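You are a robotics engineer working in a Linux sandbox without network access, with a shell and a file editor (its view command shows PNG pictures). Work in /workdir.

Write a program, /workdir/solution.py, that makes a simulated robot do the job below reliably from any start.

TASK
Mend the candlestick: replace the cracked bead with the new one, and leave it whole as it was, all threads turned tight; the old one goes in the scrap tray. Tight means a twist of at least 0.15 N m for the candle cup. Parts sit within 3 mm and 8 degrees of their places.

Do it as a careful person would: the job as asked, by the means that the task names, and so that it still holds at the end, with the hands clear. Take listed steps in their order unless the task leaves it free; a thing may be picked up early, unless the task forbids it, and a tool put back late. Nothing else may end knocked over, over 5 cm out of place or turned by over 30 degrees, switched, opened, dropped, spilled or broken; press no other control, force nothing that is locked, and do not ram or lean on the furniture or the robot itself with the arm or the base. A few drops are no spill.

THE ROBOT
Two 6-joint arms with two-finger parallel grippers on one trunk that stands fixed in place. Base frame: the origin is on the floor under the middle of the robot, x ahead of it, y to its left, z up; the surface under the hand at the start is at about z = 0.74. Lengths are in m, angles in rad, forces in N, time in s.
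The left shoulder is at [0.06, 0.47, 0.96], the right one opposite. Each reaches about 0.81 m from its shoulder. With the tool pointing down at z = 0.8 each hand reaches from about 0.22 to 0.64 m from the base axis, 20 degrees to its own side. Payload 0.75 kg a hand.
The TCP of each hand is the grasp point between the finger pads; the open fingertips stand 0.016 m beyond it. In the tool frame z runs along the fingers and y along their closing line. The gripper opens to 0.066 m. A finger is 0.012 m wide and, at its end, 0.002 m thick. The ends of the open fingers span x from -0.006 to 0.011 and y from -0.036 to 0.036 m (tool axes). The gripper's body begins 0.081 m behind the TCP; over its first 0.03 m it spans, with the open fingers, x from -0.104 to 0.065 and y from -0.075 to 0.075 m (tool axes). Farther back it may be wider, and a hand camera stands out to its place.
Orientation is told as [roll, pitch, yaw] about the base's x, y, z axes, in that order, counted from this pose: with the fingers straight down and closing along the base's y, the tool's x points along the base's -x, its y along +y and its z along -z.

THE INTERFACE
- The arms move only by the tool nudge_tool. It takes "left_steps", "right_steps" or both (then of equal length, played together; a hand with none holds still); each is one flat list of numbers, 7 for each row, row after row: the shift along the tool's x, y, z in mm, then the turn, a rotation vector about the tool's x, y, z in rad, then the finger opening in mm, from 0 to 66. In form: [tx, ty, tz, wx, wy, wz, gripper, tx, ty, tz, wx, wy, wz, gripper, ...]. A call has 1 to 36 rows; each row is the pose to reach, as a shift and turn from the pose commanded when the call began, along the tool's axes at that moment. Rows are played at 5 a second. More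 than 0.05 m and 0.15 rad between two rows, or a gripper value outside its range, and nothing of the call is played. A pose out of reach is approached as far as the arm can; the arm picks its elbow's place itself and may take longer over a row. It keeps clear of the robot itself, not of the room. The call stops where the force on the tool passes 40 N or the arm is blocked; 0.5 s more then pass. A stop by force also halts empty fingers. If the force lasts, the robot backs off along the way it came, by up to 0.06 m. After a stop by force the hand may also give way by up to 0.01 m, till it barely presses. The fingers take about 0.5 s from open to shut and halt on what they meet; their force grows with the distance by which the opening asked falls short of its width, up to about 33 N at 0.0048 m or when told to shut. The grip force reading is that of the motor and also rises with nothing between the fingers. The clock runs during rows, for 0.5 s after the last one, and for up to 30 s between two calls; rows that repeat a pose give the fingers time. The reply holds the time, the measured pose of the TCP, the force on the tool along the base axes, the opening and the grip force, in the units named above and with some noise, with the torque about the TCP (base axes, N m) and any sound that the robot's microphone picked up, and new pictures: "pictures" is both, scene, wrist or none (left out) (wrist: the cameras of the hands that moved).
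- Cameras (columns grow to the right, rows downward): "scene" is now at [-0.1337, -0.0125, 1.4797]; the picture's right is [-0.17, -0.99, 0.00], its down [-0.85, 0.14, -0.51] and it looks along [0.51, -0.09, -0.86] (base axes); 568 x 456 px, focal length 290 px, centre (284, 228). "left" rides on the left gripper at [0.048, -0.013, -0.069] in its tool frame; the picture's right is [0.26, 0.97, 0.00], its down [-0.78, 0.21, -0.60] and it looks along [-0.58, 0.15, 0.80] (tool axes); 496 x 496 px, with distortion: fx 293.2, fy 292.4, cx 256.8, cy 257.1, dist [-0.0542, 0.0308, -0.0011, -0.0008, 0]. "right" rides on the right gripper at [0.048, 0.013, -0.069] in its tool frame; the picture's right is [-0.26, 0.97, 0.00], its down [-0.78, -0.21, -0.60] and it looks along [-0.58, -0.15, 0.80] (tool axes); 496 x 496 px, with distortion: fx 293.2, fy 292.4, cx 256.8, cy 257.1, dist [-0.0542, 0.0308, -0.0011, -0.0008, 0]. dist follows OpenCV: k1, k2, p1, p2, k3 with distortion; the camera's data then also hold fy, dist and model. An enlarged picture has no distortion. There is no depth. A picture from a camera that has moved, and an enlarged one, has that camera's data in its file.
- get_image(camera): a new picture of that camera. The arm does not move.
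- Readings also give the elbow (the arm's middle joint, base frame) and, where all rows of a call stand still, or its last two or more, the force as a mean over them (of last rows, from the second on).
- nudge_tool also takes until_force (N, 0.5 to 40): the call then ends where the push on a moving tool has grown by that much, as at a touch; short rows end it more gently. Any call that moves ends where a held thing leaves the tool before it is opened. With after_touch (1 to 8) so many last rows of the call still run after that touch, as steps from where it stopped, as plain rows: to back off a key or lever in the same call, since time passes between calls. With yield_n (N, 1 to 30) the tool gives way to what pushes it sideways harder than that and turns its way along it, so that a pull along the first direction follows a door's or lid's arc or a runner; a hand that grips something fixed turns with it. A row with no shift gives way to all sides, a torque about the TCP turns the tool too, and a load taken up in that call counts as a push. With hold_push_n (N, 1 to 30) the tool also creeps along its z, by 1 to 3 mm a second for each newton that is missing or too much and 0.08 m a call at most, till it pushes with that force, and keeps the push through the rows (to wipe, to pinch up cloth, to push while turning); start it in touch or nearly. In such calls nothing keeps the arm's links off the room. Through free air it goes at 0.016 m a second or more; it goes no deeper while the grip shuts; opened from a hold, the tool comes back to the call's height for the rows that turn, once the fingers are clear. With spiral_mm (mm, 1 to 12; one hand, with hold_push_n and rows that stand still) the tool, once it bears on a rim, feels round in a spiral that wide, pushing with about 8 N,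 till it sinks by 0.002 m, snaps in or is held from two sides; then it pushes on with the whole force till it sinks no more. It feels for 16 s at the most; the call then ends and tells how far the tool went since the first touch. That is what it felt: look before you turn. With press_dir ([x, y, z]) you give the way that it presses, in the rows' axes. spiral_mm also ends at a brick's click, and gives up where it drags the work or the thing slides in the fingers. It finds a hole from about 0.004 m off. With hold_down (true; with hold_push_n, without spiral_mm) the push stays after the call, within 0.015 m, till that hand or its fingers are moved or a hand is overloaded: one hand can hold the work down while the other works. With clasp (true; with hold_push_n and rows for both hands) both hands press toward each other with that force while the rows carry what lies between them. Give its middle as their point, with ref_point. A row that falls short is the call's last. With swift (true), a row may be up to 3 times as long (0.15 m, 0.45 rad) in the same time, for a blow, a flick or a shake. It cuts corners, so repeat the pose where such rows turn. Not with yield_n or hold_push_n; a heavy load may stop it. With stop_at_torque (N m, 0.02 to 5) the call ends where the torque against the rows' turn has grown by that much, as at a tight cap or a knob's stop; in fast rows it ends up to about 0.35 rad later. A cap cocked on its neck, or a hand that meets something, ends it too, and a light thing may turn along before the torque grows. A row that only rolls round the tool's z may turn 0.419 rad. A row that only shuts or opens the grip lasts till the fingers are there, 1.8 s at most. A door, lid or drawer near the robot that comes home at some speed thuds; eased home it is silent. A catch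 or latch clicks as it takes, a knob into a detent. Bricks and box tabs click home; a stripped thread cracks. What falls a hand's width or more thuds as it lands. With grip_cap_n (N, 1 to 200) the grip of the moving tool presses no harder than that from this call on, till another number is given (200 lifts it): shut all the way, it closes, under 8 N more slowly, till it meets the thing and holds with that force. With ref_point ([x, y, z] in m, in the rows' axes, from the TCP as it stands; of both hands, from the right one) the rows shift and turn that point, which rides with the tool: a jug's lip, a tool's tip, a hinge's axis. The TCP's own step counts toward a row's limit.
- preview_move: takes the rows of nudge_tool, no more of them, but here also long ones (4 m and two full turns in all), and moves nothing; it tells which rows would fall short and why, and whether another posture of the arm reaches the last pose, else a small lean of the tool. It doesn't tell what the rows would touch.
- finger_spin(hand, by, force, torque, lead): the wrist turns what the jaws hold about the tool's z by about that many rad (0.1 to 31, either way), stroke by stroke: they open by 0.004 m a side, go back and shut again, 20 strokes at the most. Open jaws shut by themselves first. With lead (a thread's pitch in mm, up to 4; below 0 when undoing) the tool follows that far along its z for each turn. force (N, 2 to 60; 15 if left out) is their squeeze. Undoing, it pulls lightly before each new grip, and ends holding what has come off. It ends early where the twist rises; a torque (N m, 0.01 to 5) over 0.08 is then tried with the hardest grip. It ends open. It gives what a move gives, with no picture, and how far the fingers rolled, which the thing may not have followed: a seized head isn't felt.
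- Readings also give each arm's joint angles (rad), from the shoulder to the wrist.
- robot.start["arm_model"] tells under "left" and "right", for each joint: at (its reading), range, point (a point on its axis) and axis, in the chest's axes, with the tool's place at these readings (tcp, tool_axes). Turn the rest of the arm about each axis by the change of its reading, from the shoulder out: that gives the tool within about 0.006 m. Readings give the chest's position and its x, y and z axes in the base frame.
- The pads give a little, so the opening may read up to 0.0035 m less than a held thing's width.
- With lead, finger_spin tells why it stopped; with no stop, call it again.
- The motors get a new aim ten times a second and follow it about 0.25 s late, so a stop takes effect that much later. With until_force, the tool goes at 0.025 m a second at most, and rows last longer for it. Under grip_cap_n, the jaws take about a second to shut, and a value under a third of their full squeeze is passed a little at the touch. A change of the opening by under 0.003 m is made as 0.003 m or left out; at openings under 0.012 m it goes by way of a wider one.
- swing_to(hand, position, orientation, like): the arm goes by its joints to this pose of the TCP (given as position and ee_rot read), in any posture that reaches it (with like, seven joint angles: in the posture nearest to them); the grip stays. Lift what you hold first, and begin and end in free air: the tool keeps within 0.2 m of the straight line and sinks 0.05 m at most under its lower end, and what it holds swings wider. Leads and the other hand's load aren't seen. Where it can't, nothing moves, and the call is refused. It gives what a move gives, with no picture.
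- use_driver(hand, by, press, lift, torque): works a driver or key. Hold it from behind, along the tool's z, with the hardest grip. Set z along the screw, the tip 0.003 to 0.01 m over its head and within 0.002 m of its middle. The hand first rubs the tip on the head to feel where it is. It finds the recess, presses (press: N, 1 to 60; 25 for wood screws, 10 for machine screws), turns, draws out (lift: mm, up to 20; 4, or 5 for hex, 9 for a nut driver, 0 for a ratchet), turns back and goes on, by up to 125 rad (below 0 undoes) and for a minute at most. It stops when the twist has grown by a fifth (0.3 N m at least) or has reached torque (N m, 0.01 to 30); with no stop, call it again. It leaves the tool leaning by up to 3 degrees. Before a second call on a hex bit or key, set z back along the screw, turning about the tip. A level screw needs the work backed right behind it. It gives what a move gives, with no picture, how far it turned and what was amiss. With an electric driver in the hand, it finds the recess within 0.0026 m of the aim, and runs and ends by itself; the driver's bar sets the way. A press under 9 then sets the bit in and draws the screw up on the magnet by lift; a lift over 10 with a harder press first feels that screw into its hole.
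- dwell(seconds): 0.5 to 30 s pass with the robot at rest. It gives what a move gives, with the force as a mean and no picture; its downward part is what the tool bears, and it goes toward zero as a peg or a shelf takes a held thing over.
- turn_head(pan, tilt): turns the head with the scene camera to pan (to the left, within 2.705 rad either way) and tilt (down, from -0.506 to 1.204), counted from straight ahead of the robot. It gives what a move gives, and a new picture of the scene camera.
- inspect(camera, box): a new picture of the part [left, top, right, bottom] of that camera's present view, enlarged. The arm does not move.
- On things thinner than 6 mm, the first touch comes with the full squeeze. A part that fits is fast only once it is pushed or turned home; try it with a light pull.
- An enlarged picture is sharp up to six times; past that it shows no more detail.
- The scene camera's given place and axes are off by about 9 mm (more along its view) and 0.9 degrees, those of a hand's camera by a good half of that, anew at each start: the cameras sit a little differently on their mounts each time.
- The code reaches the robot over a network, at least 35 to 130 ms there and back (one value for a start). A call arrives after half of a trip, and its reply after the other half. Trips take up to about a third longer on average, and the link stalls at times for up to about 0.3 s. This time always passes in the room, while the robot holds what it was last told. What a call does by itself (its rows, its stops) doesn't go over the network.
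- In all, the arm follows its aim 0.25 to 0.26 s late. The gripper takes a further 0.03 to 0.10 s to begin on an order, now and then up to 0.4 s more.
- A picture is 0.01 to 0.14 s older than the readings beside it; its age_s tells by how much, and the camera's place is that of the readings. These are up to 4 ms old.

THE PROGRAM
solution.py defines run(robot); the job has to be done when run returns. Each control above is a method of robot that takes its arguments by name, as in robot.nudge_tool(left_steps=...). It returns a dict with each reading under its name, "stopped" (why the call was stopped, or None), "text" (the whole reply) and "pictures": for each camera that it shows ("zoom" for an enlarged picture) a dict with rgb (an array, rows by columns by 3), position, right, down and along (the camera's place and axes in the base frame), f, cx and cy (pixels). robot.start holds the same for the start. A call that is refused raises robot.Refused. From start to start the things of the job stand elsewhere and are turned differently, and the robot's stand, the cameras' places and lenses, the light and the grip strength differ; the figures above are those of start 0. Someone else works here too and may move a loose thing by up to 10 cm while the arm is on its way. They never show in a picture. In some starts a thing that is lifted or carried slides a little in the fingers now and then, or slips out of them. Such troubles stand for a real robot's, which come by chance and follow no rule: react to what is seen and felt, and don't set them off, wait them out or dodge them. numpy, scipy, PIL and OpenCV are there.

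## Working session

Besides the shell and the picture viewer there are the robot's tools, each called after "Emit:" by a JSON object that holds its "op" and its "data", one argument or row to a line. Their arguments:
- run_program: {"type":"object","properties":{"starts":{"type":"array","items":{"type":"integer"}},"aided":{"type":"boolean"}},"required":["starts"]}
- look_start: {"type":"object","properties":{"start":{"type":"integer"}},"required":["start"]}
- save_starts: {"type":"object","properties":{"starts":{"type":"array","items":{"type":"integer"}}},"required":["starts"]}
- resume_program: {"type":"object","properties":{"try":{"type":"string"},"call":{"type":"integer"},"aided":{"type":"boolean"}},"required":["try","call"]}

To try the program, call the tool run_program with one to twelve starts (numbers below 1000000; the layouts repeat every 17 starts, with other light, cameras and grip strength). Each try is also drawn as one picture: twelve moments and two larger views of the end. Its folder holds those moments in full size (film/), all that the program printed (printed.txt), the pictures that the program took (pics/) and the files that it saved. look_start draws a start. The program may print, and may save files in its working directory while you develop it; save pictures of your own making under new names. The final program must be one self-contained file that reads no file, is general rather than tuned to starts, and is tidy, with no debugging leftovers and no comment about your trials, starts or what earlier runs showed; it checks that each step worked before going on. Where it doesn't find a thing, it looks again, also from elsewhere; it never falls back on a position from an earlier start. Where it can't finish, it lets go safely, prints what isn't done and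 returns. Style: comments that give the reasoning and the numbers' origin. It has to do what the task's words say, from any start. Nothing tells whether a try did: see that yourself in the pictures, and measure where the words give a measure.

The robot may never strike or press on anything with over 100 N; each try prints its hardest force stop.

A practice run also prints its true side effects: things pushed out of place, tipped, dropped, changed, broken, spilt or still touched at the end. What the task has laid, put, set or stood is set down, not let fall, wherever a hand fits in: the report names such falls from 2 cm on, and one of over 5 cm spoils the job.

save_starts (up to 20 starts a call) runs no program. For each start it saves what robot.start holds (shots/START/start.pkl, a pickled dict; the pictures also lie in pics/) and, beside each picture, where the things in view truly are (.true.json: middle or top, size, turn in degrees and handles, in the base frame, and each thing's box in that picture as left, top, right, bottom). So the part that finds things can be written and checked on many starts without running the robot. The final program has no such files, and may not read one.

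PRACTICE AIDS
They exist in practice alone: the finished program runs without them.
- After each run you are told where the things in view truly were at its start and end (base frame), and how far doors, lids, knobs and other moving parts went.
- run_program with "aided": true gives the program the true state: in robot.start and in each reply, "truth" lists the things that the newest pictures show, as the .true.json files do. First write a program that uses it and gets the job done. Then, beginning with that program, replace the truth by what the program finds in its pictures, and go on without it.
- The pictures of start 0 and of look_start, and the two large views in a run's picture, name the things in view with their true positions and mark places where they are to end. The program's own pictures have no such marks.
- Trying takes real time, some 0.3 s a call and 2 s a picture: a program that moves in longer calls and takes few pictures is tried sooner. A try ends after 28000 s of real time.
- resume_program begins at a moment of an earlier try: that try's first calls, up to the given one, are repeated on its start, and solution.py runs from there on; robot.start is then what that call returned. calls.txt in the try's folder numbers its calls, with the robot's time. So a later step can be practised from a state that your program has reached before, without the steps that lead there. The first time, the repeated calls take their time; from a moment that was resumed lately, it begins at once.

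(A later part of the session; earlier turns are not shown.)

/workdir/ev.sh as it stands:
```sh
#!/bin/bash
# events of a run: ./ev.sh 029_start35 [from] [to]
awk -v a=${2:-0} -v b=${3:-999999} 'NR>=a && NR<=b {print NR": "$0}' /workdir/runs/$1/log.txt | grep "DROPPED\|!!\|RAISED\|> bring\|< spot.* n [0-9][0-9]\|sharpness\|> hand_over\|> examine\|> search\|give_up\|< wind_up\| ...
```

```bash
cd /workdir; sed -n 1,330p src/h_job.py
```

```text
PITCH = 0.001           # of the cup's thread, which is four turns long
CUP_FREE = 0.106        # the cup's underside when it rests on top of its thread
CUP_GRIP = 0.032        # the TCP above that underside while the cup is turned
CARRY_FORCE, SPIN_FORCE, FULL_FORCE = 15, 10, 200
TIGHT = 0.18            # N m: the 0.15 that is asked for, and the noise of the reading


class Job:
    """The steps of the repair."""

    def __init__(self, robot):
        self.link, self.bench = Link(robot), Bench()
        self.right, self.left = Hand(self.link, "right"), Hand(self.link, "left")
        self.busy = None        # the hand that is over the board
        self.way_back = []      # for the hand that holds the foot
        self.lean = self.sweep = self.pace = 0.0        # of the strokes that turn the cup
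        self.searches = self.misses = 0
        self.tight = False

    # Looking about

    def overview(self):
        """An enlarged picture of the board from the head camera, or None. The hands have to be aside."""
        bench = self.bench
        view = self.link.picture("scene")
        board = board_in(view) if bench.board is None else bench.board
        if board is None:
            return None
        corners = view.project(apply(board, [[x, y, 0] for x in (-0.2, 0.2) for y in (-0.33, 0.33)]))
        view = self.link.picture("scene", np.clip([corners.min(0), corners.max(0)], 0, view.rgb.shape[1::-1]).ravel())
        board = fit_board(view, board, free=bench.board is None)
        if board is None:
            return None
        if bench.board is None:
            bench.board = board
        return view

    def survey(self):
        """Find board, tray and new bead. The board's pose as seen here is the frame for all that follows."""
        bench = self.bench
        for hand in (self.left, self.right):
            hand.swing(hand.aside)
            hand.grip(48)
        for pan, tilt_down in ((-0.05, 0.85), (-0.3, 0.95), (0.3, 0.95), (0.0, 0.65)):
            self.link.call("turn_head", pan=pan, tilt=tilt_down)
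            view = self.overview()
            if view is not None:
                bench.tray = tray_in(view, bench.board[:3, 3], 0.33)
                if bench.tray is not None:
                    break
        else:
            raise Trouble("the board with the scrap tray isn't to be seen")
        bench.foot = upright(bench.board[:3, 3])
        for part in bench.parts:
            part.pose = upright(bench.on_axis(part.seat))
        bench.new_bead.lose(bench.board[:3, 3])
        self.note(bench.new_bead, bench.spot(view, bench.new_bead, bench.board[:3, 3], 0.33, [UPRIGHT]))

    def note(self, part, pose):
        """Record where a part was seen resting, if it was."""
        if pose is not None:
            part.pose = pose
            part.place = TRAY if self.bench.tray_floor().across(part.middle()) < 0 else LOOSE
        return pose is not None

    def look(self, hand):
        """A picture from the hand. Loose parts that someone has moved are followed as far as it shows them."""
        bench, view = self.bench, hand.look(self.bench.board)
        for part in bench.parts:
            part.seen = False
            if part.place in (LOOSE, TRAY) and view.shows(part.middle(), 100):
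                part.seen = any(self.note(part, bench.spot(view, part, part.middle(), radius, [part.pose[:3, :3]]))
                                for radius in (0.008, 0.11))
        return view

    def use(self, hand):
        """Only one hand works over the board at a time; the other waits aside."""
        if self.busy not in (None, hand):
            self.withdraw(self.busy)
        self.busy = hand

    def withdraw(self, hand):
        for _ in range(3):
            with contextlib.suppress(Setback):
                return self.bench.travel(hand, hand.aside)
            self.recover(hand)
        raise Trouble(f"the {hand.side} hand doesn't get out of the way")

    def view_of(self, hand, point, twist, lean, height):
        """A picture of the point from the nearest free pose at this height, or None if there is none."""
        yaw = hand.heading(point) + twist
        for back in np.arange(0.06, 0.4, 0.02):
            goal = tool_pose(np.r_[point[:2], BOARD_TOP + height] - back * turn(yaw * UP)[:, 0], yaw, lean)
            if hand.strain(goal) < 0.3 and self.bench.crowding(goal, hand.opening) == 0:
                self.use(hand)
                with contextlib.suppress(Setback):
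                    self.bench.travel(hand, goal)
                    return hand.look(self.bench.board)
                self.recover(hand)
                break
        return None

    def calibrate(self, hand):
        """Look at the ring from several sides, until the hand's true pose is known."""
        seen = 0
        for twist, lean, height in ((0, 0, 0.24), (0.7, 0, 0.21), (-0.7, 0, 0.21), (0, 0.3, 0.19),
                                    (0.35, 0.15, 0.27), (-0.35, 0.3, 0.23), (1.0, 0.3, 0.2), (-1.0, 0.15, 0.25)):
            view = self.view_of(hand, self.bench.foot[:3, 3], twist, lean, height)
            seen += view is not None and view.sees_board
            if seen >= 4 and hand.fingers_seen:
                return
        raise Trouble(f"the {hand.side} hand's camera doesn't make out the board and its fingers")

    def search(self, part):
        """Look for a lost part: where it was, with the head camera, then along the board with the hands."""
        bench, last = self.bench, part.last
        self.searches += 1
        twist = (0.0, 0.8, -0.8)[self.searches % 3]     # never twice running from the same side

        def found(view, point, radius):
            if view is None:
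                return False
            if bench.is_next_for_rod(part) and view.shows(bench.on_axis(part.seat), -20):
                pose = bench.see_on_rod(view, part, [part.seat] + [0.104, CUP_FREE] * (part is bench.cup))
                if pose is not None:
                    part.place, part.pose, part.doubtful = ROD, pose, False
                    return True
            self.note(part, bench.spot(view, part, point, radius, part.attitudes))
            part.doubtful |= part.place != LOST and tilt(part.pose) > 0
            return part.place != LOST

        if found(self.view_of(self.busy or self.right, last, twist, 0.0, 0.17), last, 0.15):
            return
        self.use(None)
        if found(self.overview(), bench.board[:3, 3], 0.4):
            return
        for hand, y in ((self.right, -0.1), (self.right, -0.25), (self.left, 0.05), (self.left, 0.2)):
            for x, twist in ((-0.1, 0.8), (0.1, -0.8)):
                point = apply(bench.board, [x, y, 0])
                if found(self.view_of(hand, point, twist, 0.0, 0.2), point, 0.2):
                    return
        raise Trouble(f"the {part.name} isn't to be found")

    def examine(self, part):
        """Look closely how a fallen part rests, and which of its ends is up."""
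        bench = self.bench
        hands = sorted((self.right, self.left), key=lambda hand: np.linalg.norm(hand.chain.shoulder - part.middle()))
        for twist, hand in itertools.product((0.0, 0.8, -0.8), hands):
            view = self.view_of(hand, part.middle(), twist, 0.0, 0.15)
            if view is not None and view.shows(part.middle(), -40):
                close = hand.enlarge(view, part.middle(), 0.08)
                if self.note(part, bench.spot(close, part, part.middle(), 0.03, part.attitudes)):
                    break
        else:
            part.place, part.mirage = LOST, part.middle()
            raise Setback("it isn't where it seemed to be")
        if part.shape.telltale is not None and abs(part.pose[2, 2]) > 0.7:
            part.tell_ends_apart(close, hand.enlarge(view, part.middle(), 1.5 * part.shape.radius))
        part.doubtful, part.mirage = False, None

    # Moving one part

    def bring(self, part, place):
        """Get a part to its place, whatever happens to it on the way."""
        setbacks = []
        while part.place != place or (part.doubtful and place != ROD):
            try:
                if part.place == LOST:
                    self.search(part)
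                elif part.place == HELD:
                    self.put(self.busy, part, place)
                elif part.doubtful:
                    self.examine(part)
                else:
                    self.pick(*self.plan(part, place), part)
            except Setback as setback:
                setbacks.append(setback)
                self.recover(self.busy)
                if len(setbacks) >= 12:
                    raise Trouble(f"the {part.name} doesn't get {place}: {setback}")

    def recover(self, hand):
        """After a setback: see whether the hand still holds its part, and get it into free air."""
        if hand is None:
            return
        part = hand.part
        if part is not None and not self.holds(hand, part):
            part.lose((hand.pose() @ hand.held)[:3, 3])
            part.doubtful, hand.part = True, None
            hand.opening = part.opening
        now = hand.pose()
        near_rod = np.linalg.norm((now[:3, 3] - self.bench.foot[:3, 3])[:2]) < 0.03
        with contextlib.suppress(Setback):
            hand.grip(hand.opening)
            for lift in np.arange(BOARD_TOP + (0.16 if near_rod else 0.07) - now[2, 3], 0.002, -0.005):
                if hand.route(hand.line([shifted(now, lift * UP)], 0.01)) is not None:
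                    hand.move(shifted(now, lift * UP), stride=0.006, free=False)
                    break
        if not hand.aim_is_known:
            hand.swing(hand.aim)

    def holds(self, hand, part):
        """The pads give by up to 3.5 mm; a part that is taken askew is a little wider."""
        return part.width - 0.005 < hand.gap() < part.width + 0.005

    def plan(self, part, place):
        """The hand and grasp for taking the part to its place, else to a spot on the way.

        A part that lies or stands on its head is taken from as far below as can be, for the other hand.
        """
        bench, slope = self.bench, tilt(part.pose)
        for stop in (place, LOOSE):
            best = (np.inf,)
            for hand, bias in ((self.right, 0.0), (self.left, 0.3)):
                for lean, side in itertools.product((0.0, 0.1, 0.2, 0.3, 0.4, 0.5, 0.6, -0.15, -0.3, -0.45),
                                                    (1, -1) if 0 < slope < np.pi else (1,)):
                    held, angle = part.grasp(side * slope + lean), abs(wrapped(side * slope + lean))
                    cost = bias + (0.0 if angle < 0.7 else 3 + 4 * max(0.0, 2.0 - angle))
                    if 0.7 <= angle < 1.5 or cost + abs(lean) >= best[0]:
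                        continue
                    more, tool = bench.stance(hand, part, held, part.pose, best[0] - cost)
                    if tool is not None:
                        cost += more + (bench.target(hand, part, held, stop)[0] if angle < 0.7 else 0.0)
                        best = min(best, (cost, hand, held, tool), key=lambda option: option[0])
            if best[0] < np.inf:
                return best[1:]
        raise Trouble(f"no hand gets at the {part.name}")

    def sight(self, hand, part):
        """Look at a part between or below the fingers. Returns how far it is from where it was thought to be."""
        before = part.middle()
        view = self.look(hand)
        if part.place == ROD:
            self.bench.see_foot(view)
            height = part.pose[2, 3] - BOARD_TOP
            pose = self.bench.see_on_rod(view, part, [height, height - 0.002, height + 0.002])
            part.seen = pose is not None
            if part.seen:
                part.pose = pose
        if not part.seen:
            part.lose(before)
            raise Setback("it isn't where it was")
        if np.linalg.norm(part.middle() - before) > 0.006:
            raise Setback("it has been moved")
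        return part.middle() - before

    def pick(self, hand, held, tool, part):
        bench = self.bench
        self.use(hand)
        hand.opening = part.opening
        rise = bench.rise(part, part.pose) * UP
        bench.travel(hand, shifted(tool, rise))
        tool = shifted(tool, self.sight(hand, part))
        hand.settle(shifted(tool, rise), 0.0015, 0.004)
        hand.settle(tool, 0.0008, 0.001, stride=0.008)
        tool = shifted(tool, self.sight(hand, part))
        across, up, _ = hand.miss(tool)
        if across > 0.0015 or abs(up) > 0.0015:
            hand.settle(tool, 0.0008, 0.001)
        self.close_on(hand, part, tool @ held)
        if not self.holds(hand, part):
            raise Setback("the fingers have missed it")
        hand.move(shifted(hand.pose(), rise), stride=0.005, free=False)

    def close_on(self, hand, part, pose):
        """Shut the fingers on a part at this pose. They draw it into their middle."""
        hand.part, part.place, hand.held = part, HELD, inverse(hand.pose()) @ pose
        hand.grip(0, CARRY_FORCE)
        hand.held = inverse(hand.pose()) @ pose
        hand.held[1, 3] -= part.shape.middle(hand.held)[1]

    def see_held(self, hand):
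        """Look how the part sits in the fingers now: it may have slid between the pads, or been knocked askew."""
        part, view = hand.part, self.look(hand)
        if not self.holds(hand, part):
            raise Setback("it has slipped out")
        sighting, best = Sighting(view, view.mount, part.shape), (REAL, hand.held)
        for swivel in (0.0, 0.15, -0.15, 0.3, -0.3, 0.5, -0.5, 0.75, -0.75):
            pose = part.shape.posed(turn([0, swivel, 0]) @ hand.held[:3, :3], part.shape.middle(hand.held))
            _, pose = sighting.slide(pose, np.eye(3)[[0, 2]], 0.01)
            merit, pose = sighting.refine(pose, [0.002, 0.001, 0.002] + ([0.03, 0.06] if swivel else [0.002] * 2))
            # a part seldom swivels, and the fit's own scatter is 0.07 rad: only a much better fit counts
            if not swivel or apart(pose, hand.held)[1] > 0.1:
                best = max(best, (merit - 0.25 * bool(swivel), pose), key=lambda fit: fit[0])
        part.doubtful |= apart(best[1], hand.held)[1] > 0.2
        hand.held = best[1]
        return view

    def put(self, hand, part, place):
        self.see_held(hand)
        if hand.held[2, 2] > -0.25:     # held from its side or from below
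            return self.hand_over(hand, part)
        for stop in (LOOSE,) if part.doubtful and place == ROD else (place, LOOSE):
            tool = self.bench.target(hand, part, hand.held, stop)[1]
            if tool is not None:
                goal = tool @ hand.held
                return self.thread(hand, part, goal) if stop == ROD else self.set_down(hand, part, goal)
        raise Trouble(f"there is no room to put the {part.name} down")

    def hand_over(self, giver, part):
        """Pass a part that is held from below to the other hand, which takes it from its top."""
        bench, taker = self.bench, self.left if giver is self.right else self.right
        poses = bench.meeting(giver, taker, part)
        if poses is None or part.turned_over >= 5:
            raise Trouble(f"the {part.name} doesn't get the right way up")
        held = inverse(poses[1]) @ poses[0] @ giver.held
        bench.travel(giver, poses[0])
        self.see_held(giver)
        pose = giver.pose() @ giver.held
        bench.keep_off(giver)
        try:
            taker.opening = part.opening
            bench.travel(taker, pose @ inverse(held) @ STAND_OFF)
            # so far from their usual postures the arms disagree by up to a centimetre: the taker's own eye decides
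            for distance, doubt in ((0.03, 0.016), (0.018, 0.004), (0.0, 0.003), (0.0, 0.003)):
                pose = self.see_offered(taker, part, pose, doubt)
                taker.settle(pose @ inverse(held) @ upright([0, 0, -distance]), 0.001, 0.001, stride=0.006)
            self.close_on(taker, part, pose)
            if self.holds(taker, part):
                self.busy, part.doubtful, part.turned_over = taker, True, part.turned_over + 1
        finally:
            empty = taker if self.busy is giver else giver
            empty.part = None
            with contextlib.suppress(Setback):
                empty.grip(part.opening)
                empty.move(empty.pose() @ STAND_OFF, stride=0.01)
            bench.keep_off(self.busy)
            self.withdraw(empty)
```

```bash
cd /workdir; sed -n 331,605p src/h_job.py; cat src/i_run.py
```

```text
            bench.other_hand = []
        if self.busy is giver:
            raise Setback("the other hand has missed it")

    def see_offered(self, hand, part, pose, doubt):
        """The pose of a part that the other hand holds out, and that is within doubt of this pose."""
        view = hand.look(self.bench.board)
        sighting = Sighting(view, view.pose, part.shape)
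        matches = [sighting.slide(pose @ upright(share * doubt * UP), pose[:3, :2].T, doubt) for share in (0, -0.5, 0.5)]
        merit, pose = max((sighting.refine(pose, [0.002, 0.002, doubt / 2, 6 * doubt, 6 * doubt]) for _, pose in matches),
                          key=lambda fit: fit[0])
        if merit < 0.9 * REAL:      # a finger hides some of it
            raise Setback("the other hand doesn't see it")
        return pose

    def let_go(self, hand, part, goal):
        """Open the fingers, and rise to see that the part stands at its goal."""
        part.pose, hand.part = shifted(goal, (hand.pose() @ hand.held - goal)[:3, 3] * [1, 1, 0]), None
        hand.grip(part.opening)
        hand.move(shifted(hand.pose(), self.bench.rise(part, goal) * UP), stride=0.01)
        self.sight(hand, part)

    def set_down(self, hand, part, goal):
        bench = self.bench
        bench.travel(hand, shifted(goal, bench.rise(part, goal) * UP) @ inverse(hand.held))
        view = self.see_held(hand)
        if bench.tray_floor().across(goal[:3, 3]) < 0:
            tray = tray_in(view, bench.tray[:3, 3], 0.11)
            if tray is not None and apart(tray, bench.tray)[0] > 0.015:
                bench.tray = tray
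                raise Setback("the tray has been moved")
        if min(block.across(goal[:3, 3]) for block in bench.blocks()) < part.shape.radius + 0.008:
            raise Setback("something has been put on its spot")
        hand.settle(shifted(goal, 0.005 * UP) @ inverse(hand.held), 0.002, 0.0015, stride=0.008)
        self.see_held(hand)
        # the soft arm ends a small way down about 1.5 mm short
        hand.move(shifted(goal, -0.0015 * UP) @ inverse(hand.held), stride=0.002, free=False)
        self.note(part, goal)
        self.let_go(hand, part, goal)

    def thread(self, hand, part, goal):
        """Lower a part over the rod. Its chamfered hole catches the rod's tip from 2.5 mm off."""
        bench = self.bench
        seat = CUP_FREE if part is bench.cup else part.seat

        def tool(height):
            return frame(goal[:3, :3], bench.on_axis(height)) @ inverse(hand.held)

        bench.travel(hand, tool(ROD_TIP + 0.012))
        bench.see_foot(self.see_held(hand))
        hand.settle(tool(ROD_TIP + 0.004), 0.0005, 0.0015, stride=0.004)
        for height, stride in ((max(seat - 0.001, ROD_TIP - 0.01), 0.002), (seat - 0.0015, 0.004)):
            hand.move(tool(height), stride=stride, free=False)
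            self.see_held(hand)
            pose = hand.pose() @ hand.held
            off = pose[:3, 3] - bench.on_axis(max(height, seat))
            if off[2] > 0.004 or np.hypot(off[0], off[1]) > 0.003 or tilt(pose) > 0.15:
                self.misses += 1
                part.doubtful |= self.misses % 2 == 0       # then it is stood down and taken anew
                raise Setback("it doesn't go down over the rod")
        part.place = ROD
        self.let_go(hand, part, upright(bench.on_axis(seat)))

    # The cup's thread

    def at_foot(self, work, newtons):
        """Have the right hand work on the cup while the left steadies the foot. Returns whether it got done."""
        try:
            self.steady_foot(newtons)
            return work()
        except Setback:
            if self.busy is self.right:
                self.right.opening = self.bench.cup.opening
            self.recover(self.busy)
            return False
        finally:
            self.release_foot()

    def steady_foot(self, newtons):
        """Press the shut left fingertips on the foot's dome: loose, the foot would turn at 0.12 N m."""
        bench, hand = self.bench, self.left
        self.use(hand)

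        def tips_at(radius, height, twist, roll):
            # far over and on its side, the gripper leaves the cup free for the other hand
            yaw = hand.heading(bench.foot[:3, 3]) + twist
            slant = tool_pose(bench.on_axis(height) - radius * turn(yaw * UP)[:, 0], yaw, 0.85)
            return slant @ turned(roll * UP) @ upright([-PAD_MIDDLE, 0, -FINGERTIP])

        def way_in(twist, roll):
            return [tips_at(radius, height, twist, roll) for radius, height in ((0.09, 0.12), (0.06, 0.06), (0.034, 0.02))]

        def cost(twist, roll):
            poses = way_in(twist, roll)
            return max(hand.strain(pose) for pose in poses) + max(bench.crowding(pose, 0) for pose in poses) \
                + 0.1 * abs(twist - 0.7) + 0.1 * (twist * roll < 0)

        side = min(itertools.product((0.3, 0.5, 0.7, 0.9, -0.3, -0.5, -0.7, -0.9), (np.pi / 2, -np.pi / 2)),
                   key=lambda side: cost(*side))
        if cost(*side) == np.inf:
            raise Trouble("the left hand doesn't get at the foot")
        hand.opening = 0
        bench.travel(hand, way_in(*side)[0])
        self.way_back = way_in(*side)[1::-1]
        hand.move(way_in(*side)[1])
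        bench.see_foot(hand.look(bench.board))
        hand.settle(way_in(*side)[2], 0.001, 0.002)
        bench.see_foot(hand.look(bench.board))
        # the dome is 13 mm high there, as the fingertips feel it
        hand.move(tips_at(0.034, 0.009, *side), stride=0.002, free=False)
        hand.press(tips_at(0.034, 0.009, *side), newtons)
        self.busy = None
        bench.keep_off(hand)

    def release_foot(self):
        if self.way_back:
            self.use(self.left)
            self.bench.other_hand, way, self.way_back = [], self.way_back, []
            self.left.move(*way, stride=0.01, free=False)
        self.left.opening = 48

    def plan_strokes(self):
        """The lean, and the turn to either side, that give the longest strokes round the cup.

        Where the arm doesn't reach the cup from straight above, it leans and sweeps a cone.
        """
        hand, options = self.right, []
        for lean in (0.0, 0.1, 0.2, 0.3, 0.4):
            sweep = 0.0
            while sweep < 2.35 and all(hand.strain(self.at_cup(height, side * (sweep + 0.2), lean)) < 0.8
                                       for side in (-1, 1) for height in (0.102, 0.14)):
                sweep += 0.2
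            options.append((sweep - 2 * lean, lean, sweep))
        _, self.lean, self.sweep = max(options)
        self.pace = 0.13 if self.lean else 0.33     # with no lean, only the wrist rolls
        if self.sweep < 0.3:
            raise Trouble("the right hand doesn't get round the cup")

    def at_cup(self, height, twist, lean=None):
        point = self.bench.on_axis(height + CUP_GRIP)
        return tool_pose(point, self.right.heading(point) + twist, self.lean if lean is None else lean)

    def cup_height(self):
        return self.bench.cup.pose[2, 3] - BOARD_TOP

    def reach_round_cup(self, way):
        """Bring the open right fingers over the cup, looking at it from the strokes' ends."""
        bench, hand = self.bench, self.right
        self.use(hand)
        hand.opening = bench.cup.opening
        self.plan_strokes()
        bench.travel(hand, self.at_cup(0.14, 0.0))
        for side in (1, 0, -1):
            hand.move(self.at_cup(0.14, side * way * self.sweep), pace=self.pace)
            self.sight(hand, bench.cup)

    def grip_cup(self, twist, force):
        hand, cup = self.right, self.bench.cup
        if hand.pose()[2, 3] > BOARD_TOP + 0.12 + CUP_GRIP:
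            hand.settle(self.at_cup(0.14, twist), 0.0015, 0.004, pace=self.pace)
        hand.settle(self.at_cup(self.cup_height(), twist), 0.0013, 0.002, pace=self.pace)
        hand.grip(0, force)
        if not self.holds(hand, cup):
            raise Setback("the fingers have missed the cup")

    def spin_cup(self, turns, force):
        """Turn the cup stroke by stroke; above 0 undoes it. The hand follows the thread's lead."""
        hand, cup = self.right, self.bench.cup
        way = np.sign(turns)
        for _ in range(int(np.ceil(abs(turns) * np.pi / self.sweep))):
            self.grip_cup(-way * self.sweep, force)
            height = np.clip(self.cup_height() + way * PITCH * self.sweep / np.pi, cup.seat - 0.0005, CUP_FREE)
            hand.move(self.at_cup(height - 0.0005, way * self.sweep), pace=self.pace, free=False)
            cup.pose = upright(self.bench.on_axis(height))
            hand.grip(cup.opening)

    def leave_cup(self):
        """Rise from the cup, and see how high it stands."""
        hand = self.right
        hand.move(self.at_cup(0.14, hand.twist(hand.pose())), stride=0.01)
        self.sight(hand, self.bench.cup)

    def unscrew(self):
        """Turn the cup till it stands on top of its thread, where it rises no more."""
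        self.reach_round_cup(1)
        for _ in range(3):
            before = self.cup_height()
            self.spin_cup(0.2, FULL_FORCE)
            self.spin_cup(max(CUP_FREE - self.cup_height(), 0) / PITCH + 0.6, 20)
            self.leave_cup()
            # heights are seen to about 0.3 mm
            if self.cup_height() > CUP_FREE - (0.0004 if self.cup_height() > before + 0.0004 else 0.0012):
                return True
        return False

    def wind_up(self):
        """Twist the cup in small steps with the full grip, and return the most that it has taken (N m).

        A step adds 0.1 N m at most. The wrist's own friction is 0.03 N m, and is taken off.
        """
        hand, torques = self.right, [0.0]
        self.grip_cup(min(self.sweep, 0.4), FULL_FORCE)
        step = turned(-0.02 * hand.pose()[:3, :3].T @ UP)
        for steps in range(35):
            hand.play([hand.aim @ step])
            torques.append(-np.dot(hand.value("wrist_torque"), hand.reading()[:3, 2]) - 0.03)
            most = np.convolve(torques, [0.5, 0.5]).max()
            if most > TIGHT + 0.06 or (steps >= 8 and most < 0.08):
                break
        hand.grip(self.bench.cup.opening)
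        return most

    def tighten(self):
        """Turn the cup down till it is tight, and see that it has come to its seat."""
        cup = self.bench.cup
        self.reach_round_cup(-1)
        # with a light grip the fingers slip as soon as the cup is down
        self.spin_cup(-max(self.cup_height() - cup.seat, 0) / PITCH - 1, SPIN_FORCE)
        for _ in range(4):
            if self.wind_up() > TIGHT:
                self.leave_cup()
                return self.cup_height() < cup.seat + 0.001
            self.spin_cup(-1, SPIN_FORCE)
        self.leave_cup()
        return False

    # The whole job

    def mend(self):
        bench, cup = self.bench, self.bench.cup
        self.survey()
        self.calibrate(self.right)
        self.calibrate(self.left)
        if bench.new_bead.place == LOST:
            self.search(bench.new_bead)
        for newtons in (8, 8, 11, 11, 14):
            if cup.place == LOST:
                self.search(cup)
            if cup.place != ROD or self.at_foot(self.unscrew, newtons):
                break
        else:
            raise Trouble("the cup doesn't come off its thread")
        for part in (cup, bench.pan, bench.collar):
            self.bring(part, LOOSE)
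        self.bring(bench.old_bead, TRAY)
        for part in (bench.new_bead, bench.collar, bench.pan):
            self.bring(part, ROD)
        for newtons in (8, 8, 11, 11, 14):
            self.bring(cup, ROD)
            self.tight = self.at_foot(self.tighten, newtons)
            if self.tight:
                break
        else:
            raise Trouble("the cup doesn't get tight")
        self.bring(bench.old_bead, TRAY)
        self.use(None)

    def give_up(self):
        """Lay what is held on the board, any way up, and take the hands away, as far as that can be done."""
        def unload(hand):
            if hand is not None and hand.part is not None:
                tool = self.bench.parking(hand, hand.part, hand.held, TOOL_DOWN @ hand.held[:3, :3])[1]
                if tool is not None:
                    self.set_down(hand, hand.part, tool @ hand.held)

        for step in (self.recover, unload, unload, lambda hand: self.release_foot(), lambda hand: self.use(None)):
            with contextlib.suppress(Trouble, Setback, self.link.robot.Refused):
                step(self.busy)

    def left_undone(self):
        bench = self.bench
        undone = [f"the {part.name} isn't {place}" for part, place in
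                  [(bench.old_bead, TRAY)] + [(part, ROD) for part in (bench.new_bead, bench.collar, bench.pan, bench.cup)]
                  if part.place != place or part.pose is None]
        return undone + ["the cup isn't turned tight"] * (not self.tight)


def run(robot):
    job = Job(robot)
    try:
        job.mend()
        print("The candlestick is mended, and the cracked bead lies in the scrap tray.")
    except (Trouble, Setback, robot.Refused) as reason:
        job.give_up()
        print(f"Stopped, because {reason}. Not done: {'; '.join(job.left_undone()) or 'the last check'}.")
```

```bash
cd /workdir; cat src/dev.py; cat off.py; cat an23.py; cat rep.sh; cat ed.py
```

```text
# ---------------- development only ----------------
import pickle, sys, base64, zlib, time, traceback
np.set_printoptions(precision=4, suppress=True, linewidth=170)
_LOG = open('log.txt', 'w')
def log(*a, **k): print(*a, **k, file=_LOG); _LOG.flush()
T0 = time.time(); SHOTS = []; CALLS = [0]; JOB = [None]; DEPTH = [0]; STACK = []
def mm(v): return np.round(np.asarray(v) * 1000, 1)
def keep(tag, view, hand=None, **more):
    d = dict(view.__dict__); d['rgb'] = cv2.imencode('.png', view.rgb.astype(np.uint8))[1]
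    SHOTS.append(dict(tag=tag, view=d, tool=None if hand is None else hand.pose(), gap=None if hand is None else hand.gap(), **more))
    return view
def dump(**more): pickle.dump((SHOTS, more), open('d.pkl', 'wb'))
def truth(r):
    T = {}
    for t in r.get('truth') or []:
        n = t['name']
        if n == 'gilt collar' and 'centre' in t:
            n = 'lower collar' if abs(t['centre'][2] - 0.8105) < 0.002 else 'upper collar'
        T.setdefault(n, t)
    return T
ORIGIN = [None]
def truth_line(r):
    T = truth(r); s = ''
    if ORIGIN[0] is None and 'candlestick foot' in T: ORIGIN[0] = np.array(T['candlestick foot']['centre']) * [1, 1, 0] + [0, 0, .752]
    for n in ('candlestick foot', 'candle cup', 'drip pan', 'upper collar', 'cracked bead', 'new bead'):
        t = T.get(n)
        if t and 'centre' in t and ORIGIN[0] is not None:
            s += f" | {n.split()[0] if 'bead' in n else n.split()[-1]} {mm(np.array(t['centre']) - ORIGIN[0])} y{t.get('yaw')} t{t.get('tilt')}"
    return s
_call = Link.call
def _counted(self, control, **a):
    CALLS[0] += 1
    r = _call(self, control, **a)
    ex = [l for l in r['text'].split('\n') if l and not l.startswith(('t:', 'left_', 'right_', 'chest', 'head pan', 'truth')) and 'joints allow' not in l and 'picture' not in l.lower()[:40] and 'camera' not in l.lower()[:40]]
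    if r.get('stopped') or any('sound' in l.lower() or 'heard' in l.lower() or 'thud' in l.lower() for l in ex):
        log('   ' * DEPTH[0], '!! call', CALLS[0], control, r.get('stopped'), ex)
    if r.get('truth'): self.truth = r
    return r
Link.call = _counted
def rel(p):
    b = JOB[0].bench
    return mm(apply(inverse(b.board), p)) if b.board is not None else mm(p)
def brief(a):
    if isinstance(a, Part): return a.name
    if isinstance(a, Hand): return a.side
    if isinstance(a, View): return 'view'
    if isinstance(a, np.ndarray) and a.shape == (4, 4):
        return f"T{rel(a[:3, 3])}z{np.round(a[:3, 2], 2)}" if a[2, 3] > 0.5 else f"H{mm(a[:3, 3])}z{np.round(a[:3, 2], 2)}"
    if isinstance(a, np.ndarray): return str(mm(a))
    if isinstance(a, (tuple, list)): return '(' + ', '.join(brief(x) for x in a) + ')'
    if isinstance(a, float): return f'{a:.4g}'
    return getattr(a, '__name__', None) or str(a)
def traced(cls, name, after=None, quiet=False):
    f = getattr(cls, name)
    @functools.wraps(f)
    def g(self, *a, **k):
        pad = '   ' * DEPTH[0]; t0 = time.process_time(); STACK.append(name)
        if not quiet: log(pad, f"> {name} {brief(a)} #{CALLS[0]} t={JOB[0].link.now['t']} r={time.time() - T0:.0f}")
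        DEPTH[0] += 1
        try:
            r = f(self, *a, **k)
        except Exception as e:
            log(pad, f"< {name} RAISED {type(e).__name__}: {e}")
            raise
        finally:
            DEPTH[0] -= 1; STACK.pop()
        s = after(self, r, *a, **k) if after else (brief(r) if r is not None else '')
        cpu = time.process_time() - t0
        if s or (quiet and cpu > 2): log(pad, f"< {name} {s}" + (f" cpu {cpu:.1f}" if quiet and cpu > 1 else ''))
        return r
    setattr(cls, name, g)
def _look(h, view, board):
    j = JOB[0]
    keep('/'.join(STACK), view, h, held=h.held if h.part else None, part=h.part.name if h.part else None, foot=j.bench.foot, board=j.bench.board, side=h.side,
         parts={p.name: (p.place, p.pose) for p in j.bench.parts}, truth=getattr(h.link, 'truth', {}).get('truth'))
    return f"shot {len(SHOTS) - 1} board {view.sees_board} fingers {h.fingers_seen} tcp {rel(h.pose()[:3, 3])} gap {h.gap()}" + truth_line(getattr(h.link, 'truth', {}))
def _force(h): return f"F {h.value('contact_force')} gap {h.gap()} gf {h.value('grasp_force')}"
def _move(h, r, *goals, **k):
    a, u, an = h.miss(goals[-1])
    return f"{h.side[0]} #{CALLS[0]} to {rel(goals[-1][:3, 3])} miss {a * 1000:.1f} {u * 1000:.1f} {an:.3f} " + _force(h) + (f" tq {-np.dot(h.value('wrist_torque'), h.reading()[:3, 2]):.2f}" if 'spin_cup' in STACK else '')
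def _mid(p): return f"{p.name} {p.place} mid {rel(p.middle())}"
def instrument():
    for n in ('survey', 'calibrate', 'search', 'bring', 'recover', 'plan', 'pick', 'put', 'let_go', 'set_down', 'thread', 'steady_foot', 'release_foot',
              'reach_round_cup', 'spin_cup', 'leave_cup', 'unscrew', 'wind_up', 'tighten', 'give_up', 'examine', 'hand_over', 'at_foot'):
        if hasattr(Job, n): traced(Job, n)
    traced(Job, 'plan_strokes', lambda j, r: f"lean {j.lean} sweep {j.sweep:.2f}", quiet=True)
    traced(Job, 'sight', lambda j, r, h, p, *a, **k: f"{_mid(p)} off {mm(r)} foot {rel(j.bench.foot[:3, 3])}", quiet=True)
    traced(Job, 'see_held', lambda j, r, h: f"held mid {mm(apply(h.held, h.part.shape.height / 2 * UP))} axis {np.round(h.held[:3, 2], 3)} world mid {rel(apply(h.pose() @ h.held, h.part.shape.height / 2 * UP))} merits {np.round(MERITS[-9:], 2)}", quiet=True)
    traced(Job, 'overview', lambda j, r: (keep('overview', r), 'ok')[1] if r is not None else 'none', quiet=True)
    traced(Hand, 'look', _look, quiet=True)
    traced(Hand, 'move', _move, quiet=True)
    traced(Hand, 'press', lambda h, r, *a: _force(h) + f" tcp {rel(h.pose()[:3, 3])}", quiet=True)
    traced(Hand, 'grip', lambda h, r, *a, **k: f"{a} " + _force(h), quiet=True)
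    traced(Hand, 'play', lambda h, r, *a, **k: f"tq {-np.dot(h.value('wrist_torque'), h.reading()[:3, 2]):.3f} lag {turn_of(h.reading()[:3, :3].T @ h.aim[:3, :3])[2]:.3f} gap {h.gap()} gf {h.value('grasp_force')}" if STACK[-1:] == ['wind_up'] else '', quiet=True)
    traced(Bench, 'travel', lambda b, r, h, g: _move(h, r, g) + f' twist {h.twist(g):.2f} q {np.round(h.joints(), 2)}', quiet=True)
    traced(Bench, 'spot', lambda b, r, v, p, m, rad, att: f"{p.name} r {rad} n {len(att)} " + ('none' if r is None else f"mid {rel(p.shape.middle(r))} axis {np.round(r[:3, 2], 2)}") + f" merits {np.round(sorted(MERITS)[::-1][:4], 2)}" if len(att) > 1 or rad > 0.2 or (r is not None and np.linalg.norm(p.shape.middle(r) - m) > 0.004) else '', quiet=True)
    g0 = Bench.spot
    def sp(*a): MERITS.clear(); return g0(*a)
    Bench.spot = sp
    f = Sighting.merit
    def merit(self, T, met):
        r = f(self, T, met); MERITS.append(r); return r
    Sighting.merit = merit
    traced(Bench, 'see_on_rod', lambda b, r, v, p, hs: f"{p.name} {None if r is None else rel(r[:3, 3])} merits {np.round(MERITS[-len(hs):], 2)}", quiet=True)
    traced(Job, 'see_offered', lambda j, r, *a: f"{brief(r)} merits {np.round(MERITS[-3:], 2)}", quiet=True)
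    traced(Sighting, 'sharpness', lambda s, r, T: (SHOTS[-1].update(showing=T), f"{r:.2f}")[1], quiet=True)
    traced(Hand, 'enlarge', lambda h, r, v, p, half: (keep('zoom/' + '/'.join(STACK), r, h, point=p, board=JOB[0].bench.board, truth=getattr(h.link, 'truth', {}).get('truth')), f"shot {len(SHOTS) - 1}")[1], quiet=True)
MERITS = []
_init = Job.__init__
def _jinit(self, robot):
    _init(self, robot); JOB[0] = self
    if robot.start.get('truth'): self.link.truth = robot.start; truth_line(robot.start)
Job.__init__ = _jinit

class _P(pickle.Pickler):
    def persistent_id(self, o):
        if isinstance(o, Link): return 'link'
        if isinstance(o, Shape): return [k for k in ('CUP', 'PAN', 'COLLAR', 'BEAD', 'FOOT') if globals()[k] is o][0]
        if isinstance(o, type) and o.__name__ in ('Job', 'Hand', 'Bench', 'Part', 'Block', 'Chain', 'Calibration'): return o.__name__
def checkpoint(name):
    import io
    b = io.BytesIO(); _P(b).dump((JOB[0], CALLS[0], ORIGIN[0]))
    open(f'ck_{name}.txt', 'w').write(base64.b64encode(zlib.compress(b.getvalue())).decode())
    log('CHECKPOINT', name, CALLS[0])
def restore(robot, blob):
    import io
    link = Link(robot)
    class U(pickle.Unpickler):
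        def persistent_load(self, k): return link if k == 'link' else globals()[k]
    JOB[0], CALLS[0], ORIGIN[0] = U(io.BytesIO(zlib.decompress(base64.b64decode(blob)))).load()
    return JOB[0]
def with_checkpoints():
    for n in ('bring', 'at_foot', 'examine'):
        def make(n, f):
            def g(self, *a):
                checkpoint(f"{CALLS[0]}_{n}_" + (a[0].name.split()[-1] if n != 'at_foot' else a[0].__name__))
                return f(self, *a)
            return g
        setattr(Job, n, make(n, getattr(Job, n)))
_run = run
def run(robot):
    instrument(); with_checkpoints(); t0 = time.time()
    try:
        body(robot)
    except Exception:
        log(traceback.format_exc()); print(traceback.format_exc()[-700:])
    finally:
        log('END', CALLS[0], JOB[0].link.now['t'], 'real', round(time.time() - t0), 'cpu', round(time.process_time()))
        dump()
def body(robot): _run(robot)
# offline helpers
import pickle,sys,glob,json,os
for f in sorted(glob.glob('/workdir/src/[a-h]_*.py')): exec(compile(open(f).read(),f,'exec'))
np.set_printoptions(precision=4, suppress=True, linewidth=170)
def mm(v): return np.round(np.asarray(v)*1000,1)
def draw(img,uv,col=(255,0,255),k=1,r=12):
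    for u in uv:
        if np.all(np.abs(u)<1e4): cv2.circle(img,(int(round((u[0]+.5)*k*16-8)),int(round((u[1]+.5)*k*16-8))),r,col,-1,cv2.LINE_AA,4)
def tile(imgs,cols,path='/workdir/m.png',size=None):
    if size: imgs=[cv2.resize(i,(size,int(size*i.shape[0]/i.shape[1])),interpolation=cv2.INTER_AREA) for i in imgs]
    h=max(i.shape[0] for i in imgs); w=max(i.shape[1] for i in imgs)
    W=np.zeros((h*((len(imgs)+cols-1)//cols),w*cols,3),np.uint8)
    for k,i in enumerate(imgs): W[(k//cols)*h:(k//cols)*h+i.shape[0],(k%cols)*w:(k%cols)*w+i.shape[1]]=i
    cv2.imwrite(path,W[...,::-1])
def loadpic(f):
    j=json.load(open(f[:-4]+'.json')); j['rgb']=cv2.imread(f)[...,::-1]; return View(j)
def ray(v,uv):
    d=np.r_[(np.array(uv)-v.centre)/v.focal,1]; return v.pose[:3,:3]@d
def onz(v,uv,z):
    d=ray(v,uv); return v.pose[:3,3]+d*(z-v.pose[2,3])/d[2]
def rundir(n): return glob.glob(f'/workdir/runs/{int(n):03d}_*')[0] if str(n).isdigit() else '/workdir/runs/'+n
class Shots:
    def __init__(s,n): s.S,s.more=pickle.load(open(rundir(n)+'/d.pkl','rb'))
    def __len__(s): return len(s.S)
    def __getitem__(s,k):
        d=s.S[k]; v=View.__new__(View); v.__dict__=dict(d['view']); v.rgb=cv2.imdecode(v.rgb,1).astype(np.float32); v.meta=d; return v
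def label(im,t): cv2.putText(im,str(t),(5,16),0,0.5,(255,255,0),1,cv2.LINE_AA); return im
def crop(v,point,half,size=300,gamma=0.7,camera=None,outline=None):
    cam=v.pose if camera is None else camera
    mid=v.project(point,cam); k=size/2/(half/np.linalg.norm(point-cam[:3,3])*v.focal[0])
    M=np.array([[k,0,size/2-k*mid[0]],[0,k,size/2-k*mid[1]]])
    im=cv2.warpAffine((255*(v.rgb/255)**gamma).astype(np.uint8),M,(size,size),flags=cv2.INTER_CUBIC)
    if outline is not None:
        shape,T=outline; c=inverse(T)@cam; draw(im,(v.project(shape.outline(c[:3,3])[0],c)-mid)*k+size/2,r=12)
    return im
def true_of(m,name):
    for t in m['truth'] or []:
        n=t['name']
        if n=='gilt collar' and 'centre' in t: n='lower collar' if abs(t['centre'][2]-.8105)<.002 else 'upper collar'
        if n==name and 'centre' in t: return t
def true_origin(S):
    for s in S.S:
        t=s.get('truth') and true_of(s,'repair board')
        if t: return np.array(t['centre'])*[1,1,0]+BOARD_TOP*UP
def true_point(m,t,O=None):
    b=true_of(m,'repair board'); O=np.array(b['centre'])*[1,1,0]+BOARD_TOP*UP if b else O
    return apply(m['board'],np.array(t['centre'])-O)
exec(open('/workdir/off.py').read())
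import time
M=[]; f=Sighting.merit
def merit(s,T,met): r=f(s,T,met); M.append(r); return r
Sighting.merit=merit
def bench_of(m):
    b=Bench(); b.board=m['board']; b.foot=m['foot']; b.tray=b.board@upright([.06,-.18,0])
    for p in b.parts: p.place,p.pose=m['parts'][p.name]
    return b
for run,ks in (('025_start26',(36,49)),('025_start33',(34,47,54))):
    S=Shots(run)
    for k in ks:
        v=S[k]; m=v.meta; b=bench_of(m)
        for p in b.parts:
            if p.place not in (LOOSE,TRAY): continue
            t0=time.time(); M.clear(); mid=p.middle(); p.place=LOST
            r=b.spot(v,p,b.board[:3,3]+[-.05,-.05,0],0.15,p.attitudes); p.place=LOOSE
            print(run[-2:],k,p.name,'in view' if v.shows(mid,0) else 'out',None if r is None else (mm(p.shape.middle(r)-mid),round(tilt(r),2)),np.round(sorted(M)[::-1][:3],2),f'{time.time()-t0:.0f}s',flush=True)
#!/bin/bash
# short report of runs
for d in /workdir/runs/$1_*; do echo "== $(basename $d) $(grep END $d/log.txt)"; grep -n "!!\|RAISED\|< wind_up\|< leave_cup\|plan_strokes\|Traceback\|Error" $d/log.txt | grep -v "< \(travel\|thread\|put\|pick\|set_down\|let_go\|play\|move\) RAISED" | sed 's/  */ /g; s/; the commanded.*//' | cut -c1-130; done
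def sub(path, old, new, cnt=1):
    path='/workdir/src/'+path; s=open(path).read(); assert old in s, (path, old); open(path,'w').write(s.replace(old,new,cnt) if cnt else s.replace(old,new))
def between(path, a, b, new):
    path='/workdir/src/'+path; s=open(path).read(); i=s.index(a); k=s.index(b,i) if b else len(s); open(path,'w').write(s[:i]+new+s[k:])
A,B,C,D,E,F,G,H,I,DEV='a_base.py b_view.py c_calib.py d_hand.py e_parts.py f_scene.py g_bench.py h_job.py i_run.py dev.py'.split()
```

```bash
cd /workdir; ./ev.sh 029_start37 | head -150
```

```text
26: > at_foot (unscrew, 8) #24
141: > bring (candle cup, on the bench) #114
175: > bring (drip pan, on the bench) #132
195: !! call 142 nudge_tool None ['heard: thud']
197: DROPPED drip pan [ -46.2 -162. 141.8]
202: > search (drip pan) #144
206: < spot drip pan r 0.15 n 14 mid [ -41. -167.6 5.7] axis [0. 0. 1.]  [1.34 1.33 1.32 1.32] cpu 10.5
208: > examine (drip pan) #146
212: < spot drip pan r 0.03 n 14 mid [ -41.1 -166.9 5.9] axis [0. 0. 1.]  [1.56 1.51 1.47 1.26] cpu 3.3
214: < sharpness 36.33
216: > bring (upper collar, on the bench) #150
237: !! call 161 nudge_tool None ['heard: thud']
239: DROPPED upper collar [-79.9 -38.4 147. ]
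244: > search (upper collar) #163
248: < spot upper collar r 0.15 n 14 mid [-63.9 -79.7 4.4] axis [0. 0. 1.]  [1.59 1.59 1.57 1.57] cpu 2.1
250: > examine (upper collar) #165
254: < spot upper collar r 0.03 n 14 mid [-64. -80.2 4.4] axis [0. 0. 1.]  [1.42 1.41 1.41 1.39]
256: < sharpness 0.62
258: > bring (cracked bead, in the tray) #169
283: !! call 184 nudge_tool None ['heard: thud']
285: DROPPED cracked bead [ 15.4 -41. 143.1]
290: > search (cracked bead) #186
294: < spot cracked bead r 0.15 n 26 mid [ 31.2 -85.6 12.9] axis [ 0. 0. -1.]  [1.62 1.61 1.51 1.47] cpu 1.2
296: > examine (cracked bead) #188
300: < spot cracked bead r 0.03 n 26 mid [ 31.1 -85.4 12.7] axis [0. 0. 1.]  [1.73 1.71 1.12 1.09] cpu 2.2
302: < sharpness 2.92
318: > hand_over (right, cracked bead) #200
362: < sight RAISED Setback: it isn't where it was
369: > search (cracked bead) #233
373: < spot cracked bead r 0.15 n 26 mid [ 7. 141.7 12.9] axis [0. 0. 1.]  [1.81 1.8 1.8 1.8 ] cpu 1.4
375: > examine (cracked bead) #235
379: < spot cracked bead r 0.03 n 26 mid [ 6. 143. 13.] axis [ 0. 0. -1.]  [1.8 1.8 1.38 1.34] cpu 2.6
381: < sharpness 5.29
401: > hand_over (left, cracked bead) #251
445: > examine (cracked bead) #281
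449: < spot cracked bead r 0.03 n 26 mid [ 58.9 -180.8 16.8] axis [0. 0. 1.]  [1.6 1.59 1.33 1.33] cpu 1.9
451: < sharpness 3.32
453: > bring (new bead, on the rod) #285
495: > bring (upper collar, on the rod) #311
502: < sight RAISED Setback: it has been moved
545: > bring (drip pan, on the rod) #338
583: > bring (candle cup, on the rod) #360
609: !! call 378 nudge_tool None ['heard: thud']
611: DROPPED candle cup [-10.6 -19.3 166.3]
616: > search (candle cup) #380
620: < spot candle cup r 0.15 n 26 mid [ 65.7 -124.2 14. ] axis [ 0.48 0.88 -0.06]  [1.25 1.24 1.19 1.14] cpu 28.6
622: > examine (candle cup) #382
626: < spot candle cup r 0.03 n 26 none  [0.77 0.68 0.67 0.64] cpu 5.0
631: < spot candle cup r 0.03 n 26 none  [0.85 0.79 0.49 0.46] cpu 3.6
636: < spot candle cup r 0.03 n 26 none  [0.82 0.8 0.78 0.73] cpu 4.3
640: < spot candle cup r 0.03 n 26 none  [1.1 1.02 0.93 0.91] cpu 4.5
641: < examine RAISED Setback: it isn't where it seemed to be
644: > search (candle cup) #397
648: < spot candle cup r 0.15 n 26 mid [ 9.7 48.8 20.4] axis [-0.85 0.53 -0.01]  [1.25 1.24 1.2 1.12] cpu 28.3
650: > examine (candle cup) #399
654: < spot candle cup r 0.03 n 26 none  [1.11 0.85 0.82 0.82] cpu 7.1
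659: < spot candle cup r 0.03 n 26 mid [-7.8 31.3 24.9] axis [-0.89 -0.47 -0.01]  [1.18 1.11 1.05 1. ] cpu 4.7
661: < plan RAISED Trouble: no hand gets at the candle cup
662: < bring RAISED Trouble: no hand gets at the candle cup
663: > give_up () #406
668: END 408 968.4 real 1629 cpu 202
```

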